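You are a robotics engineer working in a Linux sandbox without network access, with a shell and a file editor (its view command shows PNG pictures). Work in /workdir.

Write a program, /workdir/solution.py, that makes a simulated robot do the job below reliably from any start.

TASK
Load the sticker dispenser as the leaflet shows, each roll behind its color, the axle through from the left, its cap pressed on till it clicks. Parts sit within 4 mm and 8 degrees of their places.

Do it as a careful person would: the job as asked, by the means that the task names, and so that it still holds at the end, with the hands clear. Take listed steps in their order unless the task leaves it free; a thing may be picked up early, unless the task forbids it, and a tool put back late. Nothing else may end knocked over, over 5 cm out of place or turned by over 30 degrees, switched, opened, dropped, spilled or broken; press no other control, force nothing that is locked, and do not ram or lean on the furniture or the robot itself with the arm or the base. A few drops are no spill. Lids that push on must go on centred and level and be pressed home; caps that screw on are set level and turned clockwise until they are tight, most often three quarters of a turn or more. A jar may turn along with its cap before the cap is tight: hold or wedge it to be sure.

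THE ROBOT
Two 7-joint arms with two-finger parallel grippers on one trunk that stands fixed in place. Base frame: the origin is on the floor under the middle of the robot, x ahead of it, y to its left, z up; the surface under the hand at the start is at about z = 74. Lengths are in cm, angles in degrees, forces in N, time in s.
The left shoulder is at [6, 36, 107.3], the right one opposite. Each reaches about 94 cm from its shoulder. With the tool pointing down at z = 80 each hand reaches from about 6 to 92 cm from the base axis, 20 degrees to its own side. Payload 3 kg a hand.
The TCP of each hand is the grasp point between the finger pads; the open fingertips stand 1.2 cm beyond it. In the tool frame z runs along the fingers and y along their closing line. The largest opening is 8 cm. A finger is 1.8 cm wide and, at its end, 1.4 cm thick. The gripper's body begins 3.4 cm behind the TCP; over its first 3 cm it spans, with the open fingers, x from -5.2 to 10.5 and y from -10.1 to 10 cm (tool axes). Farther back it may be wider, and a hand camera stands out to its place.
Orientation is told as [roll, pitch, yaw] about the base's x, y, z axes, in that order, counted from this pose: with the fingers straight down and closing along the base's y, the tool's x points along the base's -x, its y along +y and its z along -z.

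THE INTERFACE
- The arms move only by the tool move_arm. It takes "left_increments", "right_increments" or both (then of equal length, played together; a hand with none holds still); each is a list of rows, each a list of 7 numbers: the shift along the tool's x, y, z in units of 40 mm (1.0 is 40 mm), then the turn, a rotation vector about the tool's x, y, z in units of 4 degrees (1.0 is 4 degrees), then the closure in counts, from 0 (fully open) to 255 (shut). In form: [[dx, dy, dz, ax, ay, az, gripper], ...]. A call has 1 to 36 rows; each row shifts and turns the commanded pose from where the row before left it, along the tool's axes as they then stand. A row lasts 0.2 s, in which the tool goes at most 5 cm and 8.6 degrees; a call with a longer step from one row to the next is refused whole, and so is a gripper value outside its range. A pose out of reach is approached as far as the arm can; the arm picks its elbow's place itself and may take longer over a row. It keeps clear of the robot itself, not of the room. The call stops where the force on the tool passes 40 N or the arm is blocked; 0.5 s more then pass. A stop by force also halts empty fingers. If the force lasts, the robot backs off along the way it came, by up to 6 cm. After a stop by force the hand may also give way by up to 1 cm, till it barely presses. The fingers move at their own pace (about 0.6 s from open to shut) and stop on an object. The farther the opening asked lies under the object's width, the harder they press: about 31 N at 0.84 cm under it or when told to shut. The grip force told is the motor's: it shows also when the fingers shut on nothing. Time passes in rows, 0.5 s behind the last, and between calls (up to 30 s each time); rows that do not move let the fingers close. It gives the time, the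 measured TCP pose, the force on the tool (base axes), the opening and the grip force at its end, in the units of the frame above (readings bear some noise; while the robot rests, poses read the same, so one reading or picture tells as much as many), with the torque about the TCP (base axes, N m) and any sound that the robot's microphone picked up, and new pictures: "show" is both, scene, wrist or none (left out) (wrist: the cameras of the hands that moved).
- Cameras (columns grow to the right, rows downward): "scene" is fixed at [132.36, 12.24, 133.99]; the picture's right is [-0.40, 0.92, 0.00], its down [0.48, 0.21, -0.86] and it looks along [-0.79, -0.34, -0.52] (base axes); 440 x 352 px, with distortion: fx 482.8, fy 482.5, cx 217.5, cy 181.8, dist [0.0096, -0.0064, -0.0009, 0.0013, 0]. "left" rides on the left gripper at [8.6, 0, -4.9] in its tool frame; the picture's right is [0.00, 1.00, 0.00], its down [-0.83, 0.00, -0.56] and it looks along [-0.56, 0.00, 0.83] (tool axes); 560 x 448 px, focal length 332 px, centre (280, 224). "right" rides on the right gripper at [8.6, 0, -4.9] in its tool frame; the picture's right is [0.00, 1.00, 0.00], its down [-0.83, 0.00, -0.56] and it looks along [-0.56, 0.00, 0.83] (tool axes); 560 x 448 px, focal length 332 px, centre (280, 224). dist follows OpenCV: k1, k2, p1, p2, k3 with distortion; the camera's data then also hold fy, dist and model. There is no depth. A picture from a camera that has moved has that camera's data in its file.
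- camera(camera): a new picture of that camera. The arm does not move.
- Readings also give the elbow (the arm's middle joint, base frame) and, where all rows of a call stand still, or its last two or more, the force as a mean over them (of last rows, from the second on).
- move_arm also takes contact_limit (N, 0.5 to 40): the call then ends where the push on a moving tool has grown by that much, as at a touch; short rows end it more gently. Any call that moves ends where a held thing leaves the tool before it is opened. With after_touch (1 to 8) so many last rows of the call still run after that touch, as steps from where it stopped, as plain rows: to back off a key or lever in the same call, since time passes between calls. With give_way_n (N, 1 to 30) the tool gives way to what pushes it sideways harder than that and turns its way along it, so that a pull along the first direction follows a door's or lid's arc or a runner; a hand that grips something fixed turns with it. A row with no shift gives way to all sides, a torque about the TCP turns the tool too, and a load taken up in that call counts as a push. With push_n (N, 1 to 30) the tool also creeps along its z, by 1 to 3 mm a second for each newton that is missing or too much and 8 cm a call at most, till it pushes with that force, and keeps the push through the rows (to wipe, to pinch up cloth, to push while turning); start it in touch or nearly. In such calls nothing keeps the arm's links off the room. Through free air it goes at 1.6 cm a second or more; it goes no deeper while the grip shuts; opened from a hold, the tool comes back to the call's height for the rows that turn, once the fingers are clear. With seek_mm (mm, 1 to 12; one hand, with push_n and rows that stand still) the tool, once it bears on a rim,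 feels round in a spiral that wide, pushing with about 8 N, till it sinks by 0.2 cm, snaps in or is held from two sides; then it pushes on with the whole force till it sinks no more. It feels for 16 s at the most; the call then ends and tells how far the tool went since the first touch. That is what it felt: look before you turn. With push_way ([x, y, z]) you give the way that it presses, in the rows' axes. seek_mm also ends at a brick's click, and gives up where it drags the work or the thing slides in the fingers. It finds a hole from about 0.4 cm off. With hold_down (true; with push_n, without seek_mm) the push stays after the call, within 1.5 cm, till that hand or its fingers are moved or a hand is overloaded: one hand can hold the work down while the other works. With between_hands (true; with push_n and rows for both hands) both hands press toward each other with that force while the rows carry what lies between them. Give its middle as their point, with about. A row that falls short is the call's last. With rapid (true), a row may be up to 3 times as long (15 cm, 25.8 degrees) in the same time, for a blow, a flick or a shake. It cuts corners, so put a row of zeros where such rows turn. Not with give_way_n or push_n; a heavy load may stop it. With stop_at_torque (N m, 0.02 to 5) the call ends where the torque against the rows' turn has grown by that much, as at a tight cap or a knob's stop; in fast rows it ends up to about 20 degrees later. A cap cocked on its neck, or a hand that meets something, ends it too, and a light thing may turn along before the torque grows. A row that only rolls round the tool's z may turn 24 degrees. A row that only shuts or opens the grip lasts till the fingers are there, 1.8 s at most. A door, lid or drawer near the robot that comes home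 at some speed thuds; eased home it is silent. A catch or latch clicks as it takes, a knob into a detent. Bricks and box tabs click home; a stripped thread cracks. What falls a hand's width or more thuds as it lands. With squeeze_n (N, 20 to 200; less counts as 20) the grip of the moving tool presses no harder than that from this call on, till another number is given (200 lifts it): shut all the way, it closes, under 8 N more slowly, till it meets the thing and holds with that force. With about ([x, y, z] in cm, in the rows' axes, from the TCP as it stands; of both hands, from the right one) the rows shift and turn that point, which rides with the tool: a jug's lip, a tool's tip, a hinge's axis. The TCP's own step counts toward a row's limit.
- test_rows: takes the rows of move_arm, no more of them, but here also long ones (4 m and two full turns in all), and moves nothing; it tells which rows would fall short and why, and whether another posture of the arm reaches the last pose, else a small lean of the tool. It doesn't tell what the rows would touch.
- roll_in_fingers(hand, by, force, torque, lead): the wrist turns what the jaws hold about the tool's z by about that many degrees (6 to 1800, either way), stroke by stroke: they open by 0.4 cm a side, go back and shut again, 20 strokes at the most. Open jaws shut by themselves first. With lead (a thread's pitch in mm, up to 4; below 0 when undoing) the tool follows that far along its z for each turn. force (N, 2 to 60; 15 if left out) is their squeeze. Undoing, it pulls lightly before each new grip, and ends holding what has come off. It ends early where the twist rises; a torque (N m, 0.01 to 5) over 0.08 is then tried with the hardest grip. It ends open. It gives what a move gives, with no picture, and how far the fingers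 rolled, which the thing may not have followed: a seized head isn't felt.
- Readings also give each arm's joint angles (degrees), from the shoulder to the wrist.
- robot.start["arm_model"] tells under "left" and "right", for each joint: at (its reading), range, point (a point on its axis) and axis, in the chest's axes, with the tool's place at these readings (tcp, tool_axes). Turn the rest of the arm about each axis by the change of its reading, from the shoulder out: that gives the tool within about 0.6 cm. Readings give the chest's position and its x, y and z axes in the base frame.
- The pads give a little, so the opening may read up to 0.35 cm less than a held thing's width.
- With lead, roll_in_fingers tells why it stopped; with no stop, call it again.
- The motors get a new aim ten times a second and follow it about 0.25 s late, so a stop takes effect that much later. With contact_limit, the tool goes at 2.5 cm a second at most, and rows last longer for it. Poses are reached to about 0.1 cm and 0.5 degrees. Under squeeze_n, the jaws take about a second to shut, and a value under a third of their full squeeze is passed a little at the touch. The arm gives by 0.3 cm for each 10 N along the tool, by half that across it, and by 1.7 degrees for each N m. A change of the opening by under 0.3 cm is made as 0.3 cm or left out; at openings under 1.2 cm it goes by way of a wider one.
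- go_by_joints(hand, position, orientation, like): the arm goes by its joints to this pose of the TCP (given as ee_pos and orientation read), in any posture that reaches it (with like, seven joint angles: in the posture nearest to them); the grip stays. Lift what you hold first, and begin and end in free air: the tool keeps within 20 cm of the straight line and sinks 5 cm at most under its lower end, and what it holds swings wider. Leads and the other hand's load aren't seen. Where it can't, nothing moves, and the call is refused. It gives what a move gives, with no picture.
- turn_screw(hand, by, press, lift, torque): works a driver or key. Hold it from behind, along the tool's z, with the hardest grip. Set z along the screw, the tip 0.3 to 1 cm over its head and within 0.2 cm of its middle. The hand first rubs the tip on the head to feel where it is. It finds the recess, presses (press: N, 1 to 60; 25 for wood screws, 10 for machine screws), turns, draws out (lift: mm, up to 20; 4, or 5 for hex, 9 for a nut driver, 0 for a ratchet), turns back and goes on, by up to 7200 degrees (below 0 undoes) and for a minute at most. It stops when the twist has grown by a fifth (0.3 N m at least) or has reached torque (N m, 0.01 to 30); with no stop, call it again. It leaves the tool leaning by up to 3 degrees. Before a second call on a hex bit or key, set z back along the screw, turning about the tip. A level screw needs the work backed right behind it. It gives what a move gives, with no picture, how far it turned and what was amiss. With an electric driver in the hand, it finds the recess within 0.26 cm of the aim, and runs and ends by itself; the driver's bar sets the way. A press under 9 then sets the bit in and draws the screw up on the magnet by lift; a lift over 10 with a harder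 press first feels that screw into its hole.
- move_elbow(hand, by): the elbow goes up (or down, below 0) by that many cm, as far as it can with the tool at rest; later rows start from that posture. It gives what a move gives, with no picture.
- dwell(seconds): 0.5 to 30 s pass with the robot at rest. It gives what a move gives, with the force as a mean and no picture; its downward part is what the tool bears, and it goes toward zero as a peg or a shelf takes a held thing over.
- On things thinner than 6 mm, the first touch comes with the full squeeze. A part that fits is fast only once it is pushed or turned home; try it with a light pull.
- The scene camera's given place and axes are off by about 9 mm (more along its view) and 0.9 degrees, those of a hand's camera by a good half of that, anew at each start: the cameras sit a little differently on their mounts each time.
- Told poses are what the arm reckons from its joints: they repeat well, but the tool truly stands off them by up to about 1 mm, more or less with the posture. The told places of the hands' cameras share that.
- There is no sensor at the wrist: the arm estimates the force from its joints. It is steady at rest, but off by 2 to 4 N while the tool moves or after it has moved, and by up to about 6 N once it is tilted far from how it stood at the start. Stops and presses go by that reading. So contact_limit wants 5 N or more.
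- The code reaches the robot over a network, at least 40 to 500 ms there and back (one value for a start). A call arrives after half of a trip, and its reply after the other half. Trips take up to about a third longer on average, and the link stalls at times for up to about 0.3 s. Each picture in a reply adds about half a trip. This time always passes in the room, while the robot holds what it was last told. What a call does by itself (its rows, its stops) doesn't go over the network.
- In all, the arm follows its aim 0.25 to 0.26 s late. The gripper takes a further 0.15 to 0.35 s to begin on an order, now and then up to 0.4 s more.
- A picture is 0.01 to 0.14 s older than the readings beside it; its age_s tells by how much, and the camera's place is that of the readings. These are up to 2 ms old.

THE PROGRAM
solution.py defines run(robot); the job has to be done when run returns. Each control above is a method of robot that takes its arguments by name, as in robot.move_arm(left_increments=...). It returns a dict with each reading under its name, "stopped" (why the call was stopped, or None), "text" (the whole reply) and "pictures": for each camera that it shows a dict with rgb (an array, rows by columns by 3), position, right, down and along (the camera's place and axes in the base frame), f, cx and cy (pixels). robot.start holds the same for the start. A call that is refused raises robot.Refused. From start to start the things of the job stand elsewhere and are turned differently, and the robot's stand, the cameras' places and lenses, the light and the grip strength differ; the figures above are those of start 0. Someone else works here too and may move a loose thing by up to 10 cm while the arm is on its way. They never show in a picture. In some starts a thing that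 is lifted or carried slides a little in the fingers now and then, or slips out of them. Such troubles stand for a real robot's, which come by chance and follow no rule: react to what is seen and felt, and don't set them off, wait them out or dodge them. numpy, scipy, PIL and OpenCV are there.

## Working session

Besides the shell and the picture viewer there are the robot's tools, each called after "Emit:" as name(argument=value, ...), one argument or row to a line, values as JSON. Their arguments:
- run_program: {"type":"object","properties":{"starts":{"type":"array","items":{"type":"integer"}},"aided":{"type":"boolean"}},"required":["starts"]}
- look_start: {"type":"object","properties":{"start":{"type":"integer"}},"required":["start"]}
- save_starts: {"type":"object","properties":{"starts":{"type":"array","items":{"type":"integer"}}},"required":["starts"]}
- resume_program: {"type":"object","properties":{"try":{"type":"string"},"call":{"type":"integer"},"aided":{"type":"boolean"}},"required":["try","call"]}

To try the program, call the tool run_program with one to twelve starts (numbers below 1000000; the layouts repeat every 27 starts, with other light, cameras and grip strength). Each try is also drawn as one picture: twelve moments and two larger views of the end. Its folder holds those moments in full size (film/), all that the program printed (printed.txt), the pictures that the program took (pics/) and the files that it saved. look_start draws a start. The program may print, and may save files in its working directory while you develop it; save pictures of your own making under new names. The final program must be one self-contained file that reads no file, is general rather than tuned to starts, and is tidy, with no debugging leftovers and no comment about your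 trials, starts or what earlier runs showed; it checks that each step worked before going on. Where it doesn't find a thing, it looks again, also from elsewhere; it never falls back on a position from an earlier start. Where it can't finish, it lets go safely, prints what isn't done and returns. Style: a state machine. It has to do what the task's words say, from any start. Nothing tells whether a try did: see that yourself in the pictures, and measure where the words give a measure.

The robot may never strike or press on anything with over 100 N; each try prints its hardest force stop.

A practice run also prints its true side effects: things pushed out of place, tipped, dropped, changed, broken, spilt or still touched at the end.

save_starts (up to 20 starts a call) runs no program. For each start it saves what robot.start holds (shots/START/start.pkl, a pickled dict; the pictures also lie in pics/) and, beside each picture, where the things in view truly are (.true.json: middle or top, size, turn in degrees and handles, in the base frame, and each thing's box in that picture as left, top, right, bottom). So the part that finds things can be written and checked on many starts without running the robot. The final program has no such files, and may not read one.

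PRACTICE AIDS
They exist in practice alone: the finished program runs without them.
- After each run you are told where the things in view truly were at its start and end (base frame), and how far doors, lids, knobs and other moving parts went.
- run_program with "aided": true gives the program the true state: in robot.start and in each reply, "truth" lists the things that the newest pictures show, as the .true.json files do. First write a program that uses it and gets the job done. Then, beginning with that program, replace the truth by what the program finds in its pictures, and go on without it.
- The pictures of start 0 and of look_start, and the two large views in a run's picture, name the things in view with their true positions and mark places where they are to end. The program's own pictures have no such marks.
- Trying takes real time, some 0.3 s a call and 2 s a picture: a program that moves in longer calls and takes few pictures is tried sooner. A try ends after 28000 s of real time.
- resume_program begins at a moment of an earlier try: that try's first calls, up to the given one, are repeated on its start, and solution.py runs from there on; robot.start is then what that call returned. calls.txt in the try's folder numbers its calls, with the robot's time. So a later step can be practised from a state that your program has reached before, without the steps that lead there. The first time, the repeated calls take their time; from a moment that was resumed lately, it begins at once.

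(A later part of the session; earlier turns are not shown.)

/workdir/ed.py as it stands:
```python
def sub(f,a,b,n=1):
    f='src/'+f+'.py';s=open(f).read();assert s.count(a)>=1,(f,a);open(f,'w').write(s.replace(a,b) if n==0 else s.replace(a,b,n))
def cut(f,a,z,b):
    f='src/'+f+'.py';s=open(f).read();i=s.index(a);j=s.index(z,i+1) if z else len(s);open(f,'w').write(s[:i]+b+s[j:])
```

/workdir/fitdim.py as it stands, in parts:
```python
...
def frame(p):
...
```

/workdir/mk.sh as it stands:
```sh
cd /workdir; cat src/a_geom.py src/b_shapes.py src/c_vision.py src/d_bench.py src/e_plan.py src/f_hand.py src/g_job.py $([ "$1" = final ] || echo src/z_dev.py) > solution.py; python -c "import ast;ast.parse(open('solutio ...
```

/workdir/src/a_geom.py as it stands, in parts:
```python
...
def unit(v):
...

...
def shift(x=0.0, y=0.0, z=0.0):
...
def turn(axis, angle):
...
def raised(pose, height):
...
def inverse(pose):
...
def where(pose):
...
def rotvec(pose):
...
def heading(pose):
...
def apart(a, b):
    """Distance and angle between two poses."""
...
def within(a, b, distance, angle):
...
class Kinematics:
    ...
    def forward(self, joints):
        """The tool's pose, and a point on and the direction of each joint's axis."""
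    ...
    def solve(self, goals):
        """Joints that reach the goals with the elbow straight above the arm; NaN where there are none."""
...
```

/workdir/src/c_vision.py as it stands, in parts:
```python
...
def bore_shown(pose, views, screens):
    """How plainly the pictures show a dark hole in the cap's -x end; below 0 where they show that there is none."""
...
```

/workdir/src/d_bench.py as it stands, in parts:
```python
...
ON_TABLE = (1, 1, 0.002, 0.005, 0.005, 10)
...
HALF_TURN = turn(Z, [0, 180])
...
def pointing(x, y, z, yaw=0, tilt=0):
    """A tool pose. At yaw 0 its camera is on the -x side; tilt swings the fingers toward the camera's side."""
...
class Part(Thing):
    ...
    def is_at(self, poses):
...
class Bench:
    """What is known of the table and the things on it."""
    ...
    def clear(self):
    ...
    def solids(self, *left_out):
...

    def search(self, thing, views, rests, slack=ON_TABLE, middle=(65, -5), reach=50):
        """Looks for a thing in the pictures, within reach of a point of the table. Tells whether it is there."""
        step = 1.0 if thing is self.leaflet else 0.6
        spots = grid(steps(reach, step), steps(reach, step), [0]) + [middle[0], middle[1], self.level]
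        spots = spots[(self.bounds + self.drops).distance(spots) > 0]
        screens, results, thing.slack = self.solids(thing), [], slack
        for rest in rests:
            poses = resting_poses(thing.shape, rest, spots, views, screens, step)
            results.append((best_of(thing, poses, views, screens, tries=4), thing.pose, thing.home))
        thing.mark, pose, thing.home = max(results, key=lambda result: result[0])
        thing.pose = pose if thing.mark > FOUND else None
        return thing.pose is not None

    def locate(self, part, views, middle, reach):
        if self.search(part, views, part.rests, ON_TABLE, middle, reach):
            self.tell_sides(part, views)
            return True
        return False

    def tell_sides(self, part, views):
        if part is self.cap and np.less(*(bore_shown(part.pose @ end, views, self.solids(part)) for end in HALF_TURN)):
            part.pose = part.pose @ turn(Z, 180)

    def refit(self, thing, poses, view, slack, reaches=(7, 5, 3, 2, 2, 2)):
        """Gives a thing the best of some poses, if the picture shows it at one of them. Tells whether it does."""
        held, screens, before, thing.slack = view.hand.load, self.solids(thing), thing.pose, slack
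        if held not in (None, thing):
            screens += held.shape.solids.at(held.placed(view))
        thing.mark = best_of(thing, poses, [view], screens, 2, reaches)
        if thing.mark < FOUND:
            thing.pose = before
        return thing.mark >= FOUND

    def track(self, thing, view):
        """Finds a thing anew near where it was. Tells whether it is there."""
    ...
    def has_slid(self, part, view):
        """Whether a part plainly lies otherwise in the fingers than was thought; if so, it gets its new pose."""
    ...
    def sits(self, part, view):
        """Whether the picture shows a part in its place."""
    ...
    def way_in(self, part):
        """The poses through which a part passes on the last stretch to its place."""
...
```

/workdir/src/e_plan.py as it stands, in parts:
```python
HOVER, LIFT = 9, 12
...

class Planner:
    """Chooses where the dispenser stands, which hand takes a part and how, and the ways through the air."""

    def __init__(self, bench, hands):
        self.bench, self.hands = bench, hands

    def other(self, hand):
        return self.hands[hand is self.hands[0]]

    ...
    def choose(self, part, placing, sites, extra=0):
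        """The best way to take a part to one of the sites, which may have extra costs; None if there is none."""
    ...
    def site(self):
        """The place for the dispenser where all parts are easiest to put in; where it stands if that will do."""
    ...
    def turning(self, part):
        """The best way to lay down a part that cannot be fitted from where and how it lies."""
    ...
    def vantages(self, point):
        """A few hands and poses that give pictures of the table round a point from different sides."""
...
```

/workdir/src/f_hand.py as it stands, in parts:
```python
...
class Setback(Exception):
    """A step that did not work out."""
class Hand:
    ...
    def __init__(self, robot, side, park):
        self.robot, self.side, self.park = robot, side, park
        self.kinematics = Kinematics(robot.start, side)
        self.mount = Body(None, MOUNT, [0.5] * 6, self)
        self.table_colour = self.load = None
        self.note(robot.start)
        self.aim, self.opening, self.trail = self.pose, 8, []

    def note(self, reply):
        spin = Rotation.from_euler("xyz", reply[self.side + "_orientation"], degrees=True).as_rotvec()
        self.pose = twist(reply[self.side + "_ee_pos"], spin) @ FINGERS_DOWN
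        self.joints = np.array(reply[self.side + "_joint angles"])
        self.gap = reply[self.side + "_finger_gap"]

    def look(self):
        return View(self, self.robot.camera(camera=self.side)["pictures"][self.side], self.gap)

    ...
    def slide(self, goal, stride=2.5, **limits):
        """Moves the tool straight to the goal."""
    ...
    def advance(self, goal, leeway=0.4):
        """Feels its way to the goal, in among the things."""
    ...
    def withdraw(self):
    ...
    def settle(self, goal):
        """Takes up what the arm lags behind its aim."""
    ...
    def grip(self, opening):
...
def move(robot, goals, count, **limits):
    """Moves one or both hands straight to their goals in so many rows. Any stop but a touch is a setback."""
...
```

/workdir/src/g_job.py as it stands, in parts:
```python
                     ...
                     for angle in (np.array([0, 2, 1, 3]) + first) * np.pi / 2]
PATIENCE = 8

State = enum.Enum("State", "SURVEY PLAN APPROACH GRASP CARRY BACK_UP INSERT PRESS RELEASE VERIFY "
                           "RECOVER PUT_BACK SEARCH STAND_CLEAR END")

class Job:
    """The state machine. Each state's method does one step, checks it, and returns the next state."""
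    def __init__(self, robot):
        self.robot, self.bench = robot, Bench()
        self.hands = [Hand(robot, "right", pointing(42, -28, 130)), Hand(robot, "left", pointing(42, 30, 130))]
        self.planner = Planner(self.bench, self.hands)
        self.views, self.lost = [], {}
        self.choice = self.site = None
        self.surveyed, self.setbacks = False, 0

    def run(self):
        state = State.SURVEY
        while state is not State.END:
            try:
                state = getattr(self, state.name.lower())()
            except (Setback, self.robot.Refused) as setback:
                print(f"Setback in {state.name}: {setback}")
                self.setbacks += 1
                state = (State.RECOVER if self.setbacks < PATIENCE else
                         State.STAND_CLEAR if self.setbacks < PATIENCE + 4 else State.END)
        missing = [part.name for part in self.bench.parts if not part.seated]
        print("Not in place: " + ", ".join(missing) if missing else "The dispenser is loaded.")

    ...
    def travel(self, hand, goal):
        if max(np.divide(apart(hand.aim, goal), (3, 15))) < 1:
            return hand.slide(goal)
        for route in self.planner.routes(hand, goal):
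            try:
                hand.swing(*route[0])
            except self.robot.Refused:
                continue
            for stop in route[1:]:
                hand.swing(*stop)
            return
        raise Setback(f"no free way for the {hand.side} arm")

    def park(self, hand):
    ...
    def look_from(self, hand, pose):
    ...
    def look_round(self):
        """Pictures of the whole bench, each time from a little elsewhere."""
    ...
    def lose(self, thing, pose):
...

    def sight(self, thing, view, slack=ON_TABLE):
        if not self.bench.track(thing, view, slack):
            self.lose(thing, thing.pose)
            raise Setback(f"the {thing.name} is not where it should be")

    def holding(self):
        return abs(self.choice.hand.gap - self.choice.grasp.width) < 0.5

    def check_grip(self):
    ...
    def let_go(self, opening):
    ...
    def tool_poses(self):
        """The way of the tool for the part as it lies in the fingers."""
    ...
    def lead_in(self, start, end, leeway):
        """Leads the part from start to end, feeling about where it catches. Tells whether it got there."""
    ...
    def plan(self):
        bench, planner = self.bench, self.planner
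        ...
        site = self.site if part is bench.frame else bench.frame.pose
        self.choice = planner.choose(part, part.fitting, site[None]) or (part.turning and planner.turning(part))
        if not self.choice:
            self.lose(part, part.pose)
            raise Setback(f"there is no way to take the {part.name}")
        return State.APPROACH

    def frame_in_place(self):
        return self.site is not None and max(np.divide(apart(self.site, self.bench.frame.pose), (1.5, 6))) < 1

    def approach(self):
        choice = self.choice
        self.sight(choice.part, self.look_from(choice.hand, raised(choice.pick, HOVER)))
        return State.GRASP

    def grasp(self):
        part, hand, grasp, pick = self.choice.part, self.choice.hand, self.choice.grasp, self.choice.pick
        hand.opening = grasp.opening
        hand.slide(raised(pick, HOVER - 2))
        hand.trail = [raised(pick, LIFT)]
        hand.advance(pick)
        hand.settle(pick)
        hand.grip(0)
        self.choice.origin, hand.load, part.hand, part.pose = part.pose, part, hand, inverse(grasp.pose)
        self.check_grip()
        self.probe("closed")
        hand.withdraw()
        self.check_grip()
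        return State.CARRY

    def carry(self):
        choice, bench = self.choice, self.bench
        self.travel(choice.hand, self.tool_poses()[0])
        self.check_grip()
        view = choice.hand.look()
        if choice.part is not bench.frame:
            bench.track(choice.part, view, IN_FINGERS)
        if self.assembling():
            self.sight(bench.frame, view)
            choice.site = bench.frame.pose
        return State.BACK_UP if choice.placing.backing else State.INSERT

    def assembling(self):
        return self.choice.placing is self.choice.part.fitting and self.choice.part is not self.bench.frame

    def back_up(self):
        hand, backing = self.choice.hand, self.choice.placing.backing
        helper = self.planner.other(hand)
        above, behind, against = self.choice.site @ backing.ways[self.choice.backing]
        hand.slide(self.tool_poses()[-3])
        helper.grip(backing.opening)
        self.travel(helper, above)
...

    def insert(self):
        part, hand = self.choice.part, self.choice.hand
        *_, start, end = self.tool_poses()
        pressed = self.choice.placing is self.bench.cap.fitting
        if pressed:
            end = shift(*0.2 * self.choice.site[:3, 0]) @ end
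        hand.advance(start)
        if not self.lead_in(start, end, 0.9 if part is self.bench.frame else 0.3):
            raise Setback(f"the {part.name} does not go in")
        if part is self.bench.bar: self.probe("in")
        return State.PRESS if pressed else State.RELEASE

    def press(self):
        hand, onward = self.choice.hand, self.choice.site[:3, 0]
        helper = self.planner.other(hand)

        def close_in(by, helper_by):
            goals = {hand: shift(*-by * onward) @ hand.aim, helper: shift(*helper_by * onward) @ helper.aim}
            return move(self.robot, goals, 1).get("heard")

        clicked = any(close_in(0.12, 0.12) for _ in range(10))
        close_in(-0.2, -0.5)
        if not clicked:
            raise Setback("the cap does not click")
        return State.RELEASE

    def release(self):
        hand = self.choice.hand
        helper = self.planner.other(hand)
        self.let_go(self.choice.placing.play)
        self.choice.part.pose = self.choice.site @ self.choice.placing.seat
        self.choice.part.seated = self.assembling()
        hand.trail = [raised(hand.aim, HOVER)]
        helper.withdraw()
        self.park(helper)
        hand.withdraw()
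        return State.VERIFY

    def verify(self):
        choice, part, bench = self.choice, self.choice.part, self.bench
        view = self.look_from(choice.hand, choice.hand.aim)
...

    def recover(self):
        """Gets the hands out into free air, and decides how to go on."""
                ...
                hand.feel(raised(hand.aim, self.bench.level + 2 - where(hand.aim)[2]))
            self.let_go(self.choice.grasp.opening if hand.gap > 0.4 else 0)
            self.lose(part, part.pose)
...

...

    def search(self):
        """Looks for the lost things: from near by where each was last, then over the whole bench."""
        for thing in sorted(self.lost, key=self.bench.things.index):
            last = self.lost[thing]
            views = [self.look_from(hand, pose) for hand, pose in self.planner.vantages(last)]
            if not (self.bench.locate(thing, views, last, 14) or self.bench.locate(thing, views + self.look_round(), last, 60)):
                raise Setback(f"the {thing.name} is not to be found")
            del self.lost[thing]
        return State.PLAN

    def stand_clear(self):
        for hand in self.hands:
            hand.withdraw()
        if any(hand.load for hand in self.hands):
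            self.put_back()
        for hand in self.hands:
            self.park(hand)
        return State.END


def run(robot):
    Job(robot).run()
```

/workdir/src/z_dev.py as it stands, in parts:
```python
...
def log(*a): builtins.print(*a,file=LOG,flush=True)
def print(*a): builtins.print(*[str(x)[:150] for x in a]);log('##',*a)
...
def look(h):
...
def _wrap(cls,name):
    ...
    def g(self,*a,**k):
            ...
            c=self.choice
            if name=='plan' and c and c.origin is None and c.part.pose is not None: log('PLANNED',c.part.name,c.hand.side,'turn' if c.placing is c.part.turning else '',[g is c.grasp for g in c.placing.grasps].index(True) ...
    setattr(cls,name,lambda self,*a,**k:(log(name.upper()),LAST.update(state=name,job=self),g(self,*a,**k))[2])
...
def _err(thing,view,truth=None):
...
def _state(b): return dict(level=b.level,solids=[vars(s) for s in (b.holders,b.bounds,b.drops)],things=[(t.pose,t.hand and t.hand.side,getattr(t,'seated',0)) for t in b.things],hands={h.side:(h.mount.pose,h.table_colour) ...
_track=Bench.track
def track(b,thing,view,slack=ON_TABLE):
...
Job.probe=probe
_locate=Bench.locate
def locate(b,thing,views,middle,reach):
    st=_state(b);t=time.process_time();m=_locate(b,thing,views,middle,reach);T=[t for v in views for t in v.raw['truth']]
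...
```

```bash
cd /workdir && cat > /tmp/e3.py <<'E'
import sys;sys.path.insert(0,'/workdir')
from ed import *
sub('e_plan','''class Planner:''','''def lookout(tool):
    """The tool's pose, set upright if it leans so far that its camera would miss what lies under it."""
    return tool if -0.45 < tool[2, 0] < 0.75 else pointing(*where(tool), heading(tool @ turn(Z, 90)) - 90)


class Planner:''')
sub('f_hand','''        self.table_colour = self.load = None
''','''        self.table_colour = self.load = None
        self.sounds = []
''')
sub('f_hand','''        self.gap = reply[self.side + "_finger_gap"]
''','''        self.gap = reply[self.side + "_finger_gap"]
        self.force = np.array(reply[self.side + "_wrist_force"])
        self.sounds += [reply["heard"]] if reply.get("heard") else []
''')
sub('g_job','PATIENCE = 8','PATIENCE = 12\nPRESS = 32')
sub('g_job','SEARCH STAND_CLEAR','SEARCH SCAN STAND_CLEAR')
cut('g_job','        while state is not State.END:','        missing = [part','''        while state is not State.END and self.setbacks < 2 * PATIENCE:
            if self.setbacks >= PATIENCE and state in (State.SURVEY, State.PLAN, State.SCAN):
                state = State.STAND_CLEAR
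            try:
                state = getattr(self, state.name.lower())()
            except (Setback, self.robot.Refused) as setback:
                print(f"Setback in {state.name}: {setback}")
                self.setbacks += 1
                state = State.RECOVER
''')
sub('g_job','if max(np.divide(apart(hand.aim, goal), (3, 15))) < 1:','if within(hand.aim, goal, 3, 15):')
sub('g_job','max(np.divide(apart(self.site, self.bench.frame.pose), (1.5, 6))) < 1','within(self.site, self.bench.frame.pose, 1.5, 6)')
sub('g_job','''    def sight(self, thing, view, slack=ON_TABLE):
        if not self.bench.track(thing, view, slack):''','''    def sight(self, thing, view):
        if not self.bench.track(thing, view):''')
cut('g_job','        self.choice = planner.choose(','    def frame_in_place','''        self.choice = planner.choose(part, part.fitting, site[None])
        if not self.choice:
            self.choice, self.setbacks = planner.turning(part), self.setbacks + 1
        if not self.choice:
            self.lose(part, part.pose)
            raise Setback(f"there is no way to take the {part.name}")
        return State.APPROACH

''')
cut('g_job','    def approach(','    def assembling','''    def approach(self):
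        choice = self.choice
        view = self.look_from(choice.hand, lookout(raised(choice.pick, HOVER)))
        self.sight(choice.part, view)
        return State.PLAN if self.bench.is_reversed(choice.part, [view]) else State.GRASP

    def grasp(self):
        choice = self.choice
        part, hand, grasp, pick = choice.part, choice.hand, choice.grasp, choice.pick
        threaded = choice.placing.backing and part.is_at(self.bench.way_in(part))
        self.travel(hand, raised(pick, HOVER))
        hand.grip(grasp.opening)
        hand.trail = [raised(pick, LIFT)]
        hand.advance(pick)
        hand.settle(pick)
        hand.grip(0)
        choice.origin, hand.load, part.hand, part.pose = pick @ inverse(grasp.pose), part, hand, inverse(grasp.pose)
        self.check_grip()
        if threaded:
            hand.trail = list(self.tool_poses()[:-1])
        hand.withdraw()
        self.check_grip()
        return State.CARRY

    def carry(self):
        choice, bench = self.choice, self.bench
        if self.assembling():
            self.travel(choice.hand, lookout(self.tool_poses()[0]))
            self.check_grip()
            view = choice.hand.look()
            bench.has_slid(choice.part, view)
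            self.sight(bench.frame, view)
            choice.site = bench.frame.pose
        self.travel(choice.hand, self.tool_poses()[0])
        self.check_grip()
        return State.BACK_UP if choice.placing.backing else State.INSERT

''')
cut('g_job','    def insert(','    def recover','''    def insert(self):
        part, hand, bench = self.choice.part, self.choice.hand, self.bench
        *_, start, end = self.tool_poses()
        pressed = self.choice.placing is bench.cap.fitting
        if pressed:
            end = shift(*0.2 * self.choice.site[:3, 0]) @ end
        hand.advance(start)
        hand.sounds.clear()
        if not self.lead_in(start, end, 0.3 if self.assembling() else 0.9):
            raise Setback(f"the {part.name} does not go in")
        if self.choice.placing is bench.bar.fitting and bench.has_slid(part, hand.look()):
            raise Setback("the guide bar has caught on its pins")
        return State.PRESS if pressed else State.RELEASE

    def press(self):
        """Squeezes the cap onto the axle between the two hands, harder and harder till it clicks."""
        hand, onward = self.choice.hand, self.choice.site[:3, 0]
        helper = self.planner.other(hand)

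        def close_in(by, helper_by):
            move(self.robot, {hand: shift(*-by * onward) @ hand.aim, helper: shift(*helper_by * onward) @ helper.aim}, 1)

        for _ in range(20):
            close_in(0.12, 0.12)
            if hand.sounds or max(np.linalg.norm([hand.force, helper.force], axis=1)) > PRESS:
                break
        close_in(-0.2, -0.5)
        self.check_grip()
        if not hand.sounds:
            raise Setback("the cap does not click")
        return State.RELEASE

    def release(self):
        hand = self.choice.hand
        helper = self.planner.other(hand)
        self.let_go(self.choice.placing.play)
        self.choice.part.pose = self.choice.site @ self.choice.placing.seat
        hand.trail = [raised(hand.aim, HOVER)]
        helper.withdraw()
        self.park(helper)
        hand.withdraw()
        return State.VERIFY

    def verify(self):
        part, hand, bench = self.choice.part, self.choice.hand, self.bench
        view = self.look_from(hand, lookout(hand.aim))
        if not self.assembling():
            self.sight(part, view)
            return State.PLAN
        self.sight(bench.frame, view)
        if not bench.sits(part, view):
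            raise Setback(f"the {part.name} is not to be seen in its place")
        part.seated, self.setbacks = True, 0
        return State.PLAN

''')
sub('g_job','''        helper = self.planner.other(hand)
        if hand.load and not self.holding():
            if hand.gap > 0.4 and apart(hand.pose, self.choice.pick)[0] > 1:''','''        helper = self.planner.other(hand)
        hand.grip(hand.opening)
        if hand.load and not self.holding():
            if hand.gap > 0.2 and apart(hand.pose @ part.pose, self.choice.origin)[0] > 1:''')
sub('g_job','if hand.gap > 0.4 else 0','if hand.gap > 0.2 else 0')
sub('g_job','return abs(self.choice.hand.gap - self.choice.grasp.width) < 0.5','''gap, width = self.choice.hand.gap, self.choice.grasp.width
        return abs(gap - width) < min(0.5, 0.7 * width)''')
cut('g_job','    def search(','    def stand_clear','''    def search(self):
        """Looks from several sides at the place where a lost part is thought to be."""
        if not self.lost:
            return State.PLAN
        bench, part = self.bench, min(self.lost, key=self.bench.in_order.index)
        spot = self.lost[part]
        views = [self.look_from(hand, pose) for hand, pose in self.planner.vantages(spot)] or self.look_round()
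        if not bench.locate(part, views, spot, 16):
            return State.SCAN
        del self.lost[part]
        if np.linalg.norm((where(part.pose) - spot)[:2]) > 11:
            self.lose(part, part.pose)
            self.setbacks += 1
        elif part not in (bench.frame, bench.cap) or part is bench.cap and self.clicked:
            part.seated = part.is_at(bench.way_in(part)[-1:])
            self.setbacks *= not part.seated
        return State.SEARCH

    def scan(self):
        """Looks over the whole bench for where to search next."""
        part = min(self.lost, key=self.bench.in_order.index)
        self.setbacks += 1
        if not self.bench.locate(part, self.look_round()):
            return State.SCAN
        self.lose(part, part.pose)
        return State.SEARCH

''')
sub('g_job','self.surveyed, self.setbacks = False, 0','self.surveyed, self.clicked, self.setbacks = False, False, 0')
sub('g_job','''        if not hand.sounds:
''','''        self.clicked = bool(hand.sounds)
        if not self.clicked:
''')
sub('d_bench','def locate(self, part, views, middle, reach):','def locate(self, part, views, middle=(65, -5), reach=50):')
sub('d_bench','self.tell_sides(part, views)','self.is_reversed(part, views)')
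cut('d_bench','    def tell_sides','    def refit','''    def is_reversed(self, part, views):
        """Whether a part is the cap and has its bore at the other end than was thought; if so, that is put right."""
        if part is not self.cap:
            return False
        here, there = (bore_shown(pose, views, self.solids(part)) for pose in part.pose @ HALF_TURN)
        if there > here:
            part.pose = part.pose @ turn(Z, 180)
        return there > here

''')
# dev tail
sub('z_dev',"'turn' if c.placing is c.part.turning else ''","'' if c.placing is c.part.fitting else 'turn%s'%[k for k,t in enumerate(c.part.turnings) if t is c.placing]")
cut('z_dev','_track=Bench.track','_locate=','''_refit=Bench.refit
def refit(b,thing,poses,view,slack,*a):
    st=_state(b);p0=thing.pose;e0=_err(thing,view) if thing.hand else '';m=_refit(b,thing,poses,view,slack,*a)
    d=inverse(p0)@thing.pose
    log('TRACK',len(REC),LAST['state'][:4],thing.name,'held' if thing.hand else '','%.2f'%thing.mark,'moved',where(d),np.degrees(rotvec(d)).round(1),_err(thing,view),'PRIOR '+e0 if e0 else '')
    REC.append(dict(st,name=thing.name,views=[view.raw],result=thing.pose,mark=thing.mark,slack=slack))
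    return m
Bench.refit=refit
_slid=Bench.has_slid
def slid(b,p,v):
    m=_slid(b,p,v)
    if m: log('## SLID',p.name)
    return m
Bench.has_slid=slid
DROPS=0
_carry=Job.carry;DROPPED=set()
def _drop(job):
    c=job.choice;h=c.hand
    if 'rng' not in LAST:
        LAST['rng']=np.random.default_rng(int(sum(job.robot.start['left_ee_pos'])*100+job.robot.start['pictures']['left']['rgb'].sum()));LAST['todo']=LAST['rng'].choice(9,DROPS,replace=False,p=np.array([2,2,2,1.4,1.4,1.4,3,2,3])/18.2)
    rng=LAST['rng']
    if job.bench.in_order.index(c.part) in LAST['todo'] and c.part not in DROPPED and (c.placing is c.part.fitting or rng.random()<.5):
        DROPPED.add(c.part);goal=job.tool_poses()[0];t=rng.random()
        j=h.joints*(1-t)+t*h.kinematics.solve(goal);p=h.kinematics.forward(j)[0];job.travel(h,p)
        log('## DROP',c.part.name,round(t,2),where(p))
        v=unit(where(goal)-where(c.origin))*[1,1,0]*4*t*(1-t)*rng.random()*6
        h.opening=min(8,c.grasp.width+1.2);h.slide(shift(*v)@p,np.linalg.norm(v)/4+1e-3);h.grip(0)
        raise Setback('dropped')
    return _carry(job)
Job.carry=_drop
''')
sub('z_dev','def locate(b,thing,views,middle,reach):','def locate(b,thing,views,middle=(65,-5),reach=50):')
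sub('z_dev','DROPS=0','DROPS=3')
E
python /tmp/e3.py && sh mk.sh
```

```text
(no output)
```

Emit:
run_program(
  starts=[140,141,142,143,144,145],
  aided=true,
)

```text
start 140: the program ran to its end; ended at 963 s after 649 calls; force stops 0; side effects: none; picture: runs/022_start140/film.png
truly, at the start (base frame, cm): dispenser frame middle [62.1, -21.3, 77.0], turned -113.0 degrees; green sticker roll middle [38.9, -15.7, 77.7], turned -38.0 degrees; yellow sticker roll middle [50.9, -16.4, 77.7], turned -38.0 degrees; red sticker roll middle [44.9, -16.0, 77.7], turned -37.0 degrees; spacer plate middle [84.5, -10.4, 78.3], turned 177.0 degrees; spacer plate middle [80.1, -10.1, 78.3], turned 177.0 degrees; dispenser axle middle [67.3, -8.8, 76.3], turned -93.0 degrees; guide bar middle [60.3, 1.3, 74.7], turned -128.0 degrees; axle cap middle [53.2, -7.7, 75.0], turned 167.0 degrees; leaflet middle [68.5, -45.2, 87.3], turned 176.0 degrees
truly, at the end (base frame, cm): dispenser frame middle [46.0, 2.0, 77.0], turned 165.0 degrees; green sticker roll middle [49.3, -0.3, 78.3], turned 75.0 degrees; yellow sticker roll middle [45.6, 0.7, 78.3], turned 75.0 degrees; red sticker roll middle [41.6, 1.7, 78.3], turned -105.0 degrees; spacer plate middle [43.7, 1.2, 78.9], turned 164.0 degrees; spacer plate middle [47.6, 0.1, 78.9], turned 165.0 degrees; dispenser axle middle [45.8, 0.6, 78.3], turned 75.0 degrees; guide bar middle [56.4, 0.2, 78.2], turned 178.0 degrees; axle cap middle [38.7, 2.5, 78.3], turned 75.0 degrees
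Setback in CARRY: dropped
Setback in CARRY: dropped
Setback in CARRY: dropped
Setback in APPROACH: the guide bar is not where it should be
Setback in CARRY: the frame is not where it should be
Not in place: guide bar

start 141: the program ran to its end; ended at 609 s after 423 calls; force stops 0; side effects: none; picture: runs/022_start141/film.png
truly, at the start (base frame, cm): dispenser frame middle [63.1, -24.6, 77.0], turned 26.0 degrees; green sticker roll middle [32.5, -22.4, 77.7], turned -29.0 degrees; yellow sticker roll middle [44.5, -21.3, 77.7], turned -30.0 degrees; red sticker roll middle [38.5, -21.8, 77.7], turned -28.0 degrees; spacer plate middle [76.8, -10.2, 78.3], turned -175.0 degrees; spacer plate middle [72.3, -10.6, 78.3], turned -175.0 degrees; dispenser axle middle [59.5, -11.2, 76.3], turned -85.0 degrees; guide bar middle [66.4, 1.5, 74.7], turned 6.0 degrees; axle cap middle [52.2, -0.7, 75.0], turned 92.0 degrees; leaflet middle [62.6, -45.9, 87.3], turned -177.0 degrees
truly, at the end (base frame, cm): dispenser frame middle [44.0, -4.1, 77.0], turned 90.0 degrees; green sticker roll middle [42.5, -8.2, 78.3], turned 180.0 degrees; yellow sticker roll middle [42.6, -4.1, 78.3], turned 0.0 degrees; red sticker roll middle [42.6, -4.7, 83.3], turned 60.0 degrees; spacer plate middle [42.6, -1.9, 78.9], turned -90.0 degrees; spacer plate middle [42.5, -6.3, 78.9], turned -90.0 degrees; dispenser axle middle [59.5, -11.2, 76.3], turned -85.0 degrees; guide bar middle [66.4, 1.5, 74.7], turned 6.0 degrees; axle cap middle [52.2, -0.7, 75.0], turned 92.0 degrees
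Setback in CARRY: dropped
Setback in APPROACH: the red roll is not where it should be
Not in place: red roll, axle, cap, guide bar

start 142: the program ran to its end; ended at 702 s after 418 calls; force stops 0; side effects: none; picture: runs/022_start142/film.png
truly, at the start (base frame, cm): dispenser frame middle [55.1, -23.3, 77.0], turned 175.0 degrees; green sticker roll middle [29.9, -17.8, 77.7], turned -38.0 degrees; yellow sticker roll middle [41.9, -18.5, 77.7], turned -39.0 degrees; red sticker roll middle [35.9, -18.1, 77.7], turned -37.0 degrees; spacer plate middle [75.6, -12.6, 78.3], turned 176.0 degrees; spacer plate middle [71.1, -12.3, 78.3], turned 176.0 degrees; dispenser axle middle [58.4, -10.9, 76.3], turned -94.0 degrees; guide bar middle [49.1, -1.6, 74.7], turned -40.0 degrees; axle cap middle [46.7, -9.2, 75.0], turned 62.0 degrees; leaflet middle [46.8, -42.9, 87.3], turned 169.0 degrees
truly, at the end (base frame, cm): dispenser frame middle [54.6, -22.4, 77.0], turned 170.0 degrees; green sticker roll middle [58.5, -24.6, 78.4], turned -100.0 degrees; yellow sticker roll middle [44.7, -20.7, 76.5], turned -29.0 degrees; red sticker roll middle [35.9, -18.1, 77.7], turned -37.0 degrees; spacer plate middle [52.4, -23.5, 78.9], turned 170.0 degrees; spacer plate middle [56.3, -24.2, 78.9], turned -10.0 degrees; dispenser axle middle [58.4, -10.9, 76.3], turned -94.0 degrees; guide bar middle [49.1, -1.6, 74.7], turned -40.0 degrees; axle cap middle [46.7, -9.2, 75.0], turned 62.0 degrees
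Setback in CARRY: dropped
Setback in CARRY: dropped
Setback in INSERT: the yellow roll does not go in
Setback in INSERT: the yellow roll does not go in
Setback in GRASP: the yellow roll is not in the fingers
Setback in PLAN: there is no way to take the yellow roll
Setback in PLAN: there is no way to take the yellow roll
Setback in PLAN: there is no way to take the yellow roll
Setback in CARRY: no free way for the left arm
Setback in CARRY: no free way for the left arm
Not in place: yellow roll, red roll, axle, cap, guide bar

start 143: the program ran to its end; ended at 804 s after 523 calls; force stops 0; side effects: none; picture: runs/022_start143/film.png
truly, at the start (base frame, cm): dispenser frame middle [56.7, -16.8, 77.0], turned -92.0 degrees; green sticker roll middle [32.2, -15.5, 77.7], turned -31.0 degrees; yellow sticker roll middle [44.2, -14.6, 77.7], turned -31.0 degrees; red sticker roll middle [38.2, -15.0, 77.7], turned -29.0 degrees; spacer plate middle [76.7, -4.1, 78.3], turned -176.0 degrees; spacer plate middle [72.3, -4.5, 78.3], turned -176.0 degrees; dispenser axle middle [59.4, -4.8, 76.3], turned -86.0 degrees; guide bar middle [48.8, 4.0, 74.7], turned 172.0 degrees; axle cap middle [36.0, -2.1, 75.0], turned -59.0 degrees; leaflet middle [61.7, -39.5, 87.3], turned -178.0 degrees
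truly, at the end (base frame, cm): dispenser frame middle [57.8, -20.1, 77.0], turned -16.0 degrees; green sticker roll middle [54.2, -17.6, 78.4], turned 74.0 degrees; yellow sticker roll middle [58.0, -18.6, 78.3], turned 74.0 degrees; red sticker roll middle [62.0, -19.8, 78.4], turned 74.0 degrees; spacer plate middle [60.0, -19.3, 78.9], turned 164.0 degrees; spacer plate middle [56.2, -18.2, 78.9], turned 164.0 degrees; dispenser axle middle [58.0, -18.7, 78.3], turned 74.0 degrees; guide bar middle [48.8, 4.0, 74.7], turned 172.0 degrees; axle cap middle [36.0, -2.1, 75.0], turned -59.0 degrees
Setback in CARRY: dropped
Setback in CARRY: dropped
Setback in VERIFY: the axle is not to be seen in its place
Setback in PLAN: there is no way to take the axle
Not in place: axle, cap, guide bar

start 144: the program ran to its end; ended at 442 s after 282 calls; force stops 0; side effects: sticker plate on the floor; picture: runs/022_start144/film.png
truly, at the start (base frame, cm): dispenser frame middle [75.2, -26.0, 77.0], turned -92.0 degrees; green sticker roll middle [33.3, -21.4, 77.7], turned -34.0 degrees; yellow sticker roll middle [45.3, -21.1, 77.7], turned -34.0 degrees; red sticker roll middle [39.3, -21.2, 77.7], turned -33.0 degrees; spacer plate middle [78.4, -12.5, 78.3], turned -179.0 degrees; spacer plate middle [73.9, -12.6, 78.3], turned -179.0 degrees; dispenser axle middle [61.1, -12.2, 76.3], turned -89.0 degrees; guide bar middle [87.1, -8.5, 74.7], turned -19.0 degrees; axle cap middle [46.4, -12.7, 75.0], turned -44.0 degrees; leaflet middle [64.8, -46.9, 87.3], turned -179.0 degrees
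truly, at the end (base frame, cm): dispenser frame middle [39.9, -2.0, 77.0], turned 180.0 degrees; green sticker roll middle [33.3, -21.4, 77.7], turned -34.0 degrees; yellow sticker roll middle [45.3, -21.1, 77.7], turned -34.0 degrees; red sticker roll middle [39.3, -21.2, 77.7], turned -33.0 degrees; spacer plate middle [73.9, -12.6, 78.3], turned -179.0 degrees; dispenser axle middle [61.1, -12.2, 76.3], turned -89.0 degrees; guide bar middle [87.1, -8.5, 74.7], turned -19.0 degrees; axle cap middle [46.4, -12.7, 75.0], turned -44.0 degrees
Setback in CARRY: dropped
Setback in GRASP: the right hand met something on its way
Setback in GRASP: the right hand met something on its way
Setback in GRASP: the left plate is not in the fingers
Setback in APPROACH: the left plate is not where it should be
Setback in PLAN: there is no way to take the left plate
Not in place: left plate, right plate, green roll, yellow roll, red roll, axle, cap, guide bar

start 145: the program ran to its end; ended at 606 s after 367 calls; force stops 0; side effects: none; picture: runs/022_start145/film.png
truly, at the start (base frame, cm): dispenser frame middle [65.1, -11.0, 77.0], turned 101.0 degrees; green sticker roll middle [33.6, -11.2, 77.7], turned -30.0 degrees; yellow sticker roll middle [45.6, -10.2, 77.7], turned -30.0 degrees; red sticker roll middle [39.6, -10.7, 77.7], turned -29.0 degrees; spacer plate middle [78.0, 0.8, 78.3], turned -175.0 degrees; spacer plate middle [73.5, 0.4, 78.3], turned -175.0 degrees; dispenser axle middle [60.7, -0.2, 76.3], turned -85.0 degrees; guide bar middle [46.2, 9.4, 74.7], turned -40.0 degrees; axle cap middle [39.0, 1.3, 75.0], turned 88.0 degrees; leaflet middle [62.8, -33.1, 87.3], turned -173.0 degrees
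truly, at the end (base frame, cm): dispenser frame middle [60.0, -12.1, 77.0], turned -15.0 degrees; green sticker roll middle [56.7, -9.7, 78.4], turned 75.0 degrees; yellow sticker roll middle [60.3, -10.7, 78.3], turned -105.0 degrees; red sticker roll middle [64.2, -11.8, 78.4], turned -105.0 degrees; spacer plate middle [62.4, -11.2, 78.9], turned 164.0 degrees; spacer plate middle [58.5, -10.1, 78.9], turned 165.0 degrees; dispenser axle middle [53.6, -7.3, 79.7], turned 18.0 degrees; guide bar middle [46.2, 9.4, 74.7], turned -40.0 degrees; axle cap middle [39.0, 1.3, 75.0], turned 88.0 degrees
Setback in CARRY: dropped
Setback in CARRY: dropped
Setback in PLAN: there is no way to take the axle
Setback in PLAN: there is no way to take the axle
Setback in PLAN: there is no way to take the axle
Not in place: axle, cap, guide bar
```

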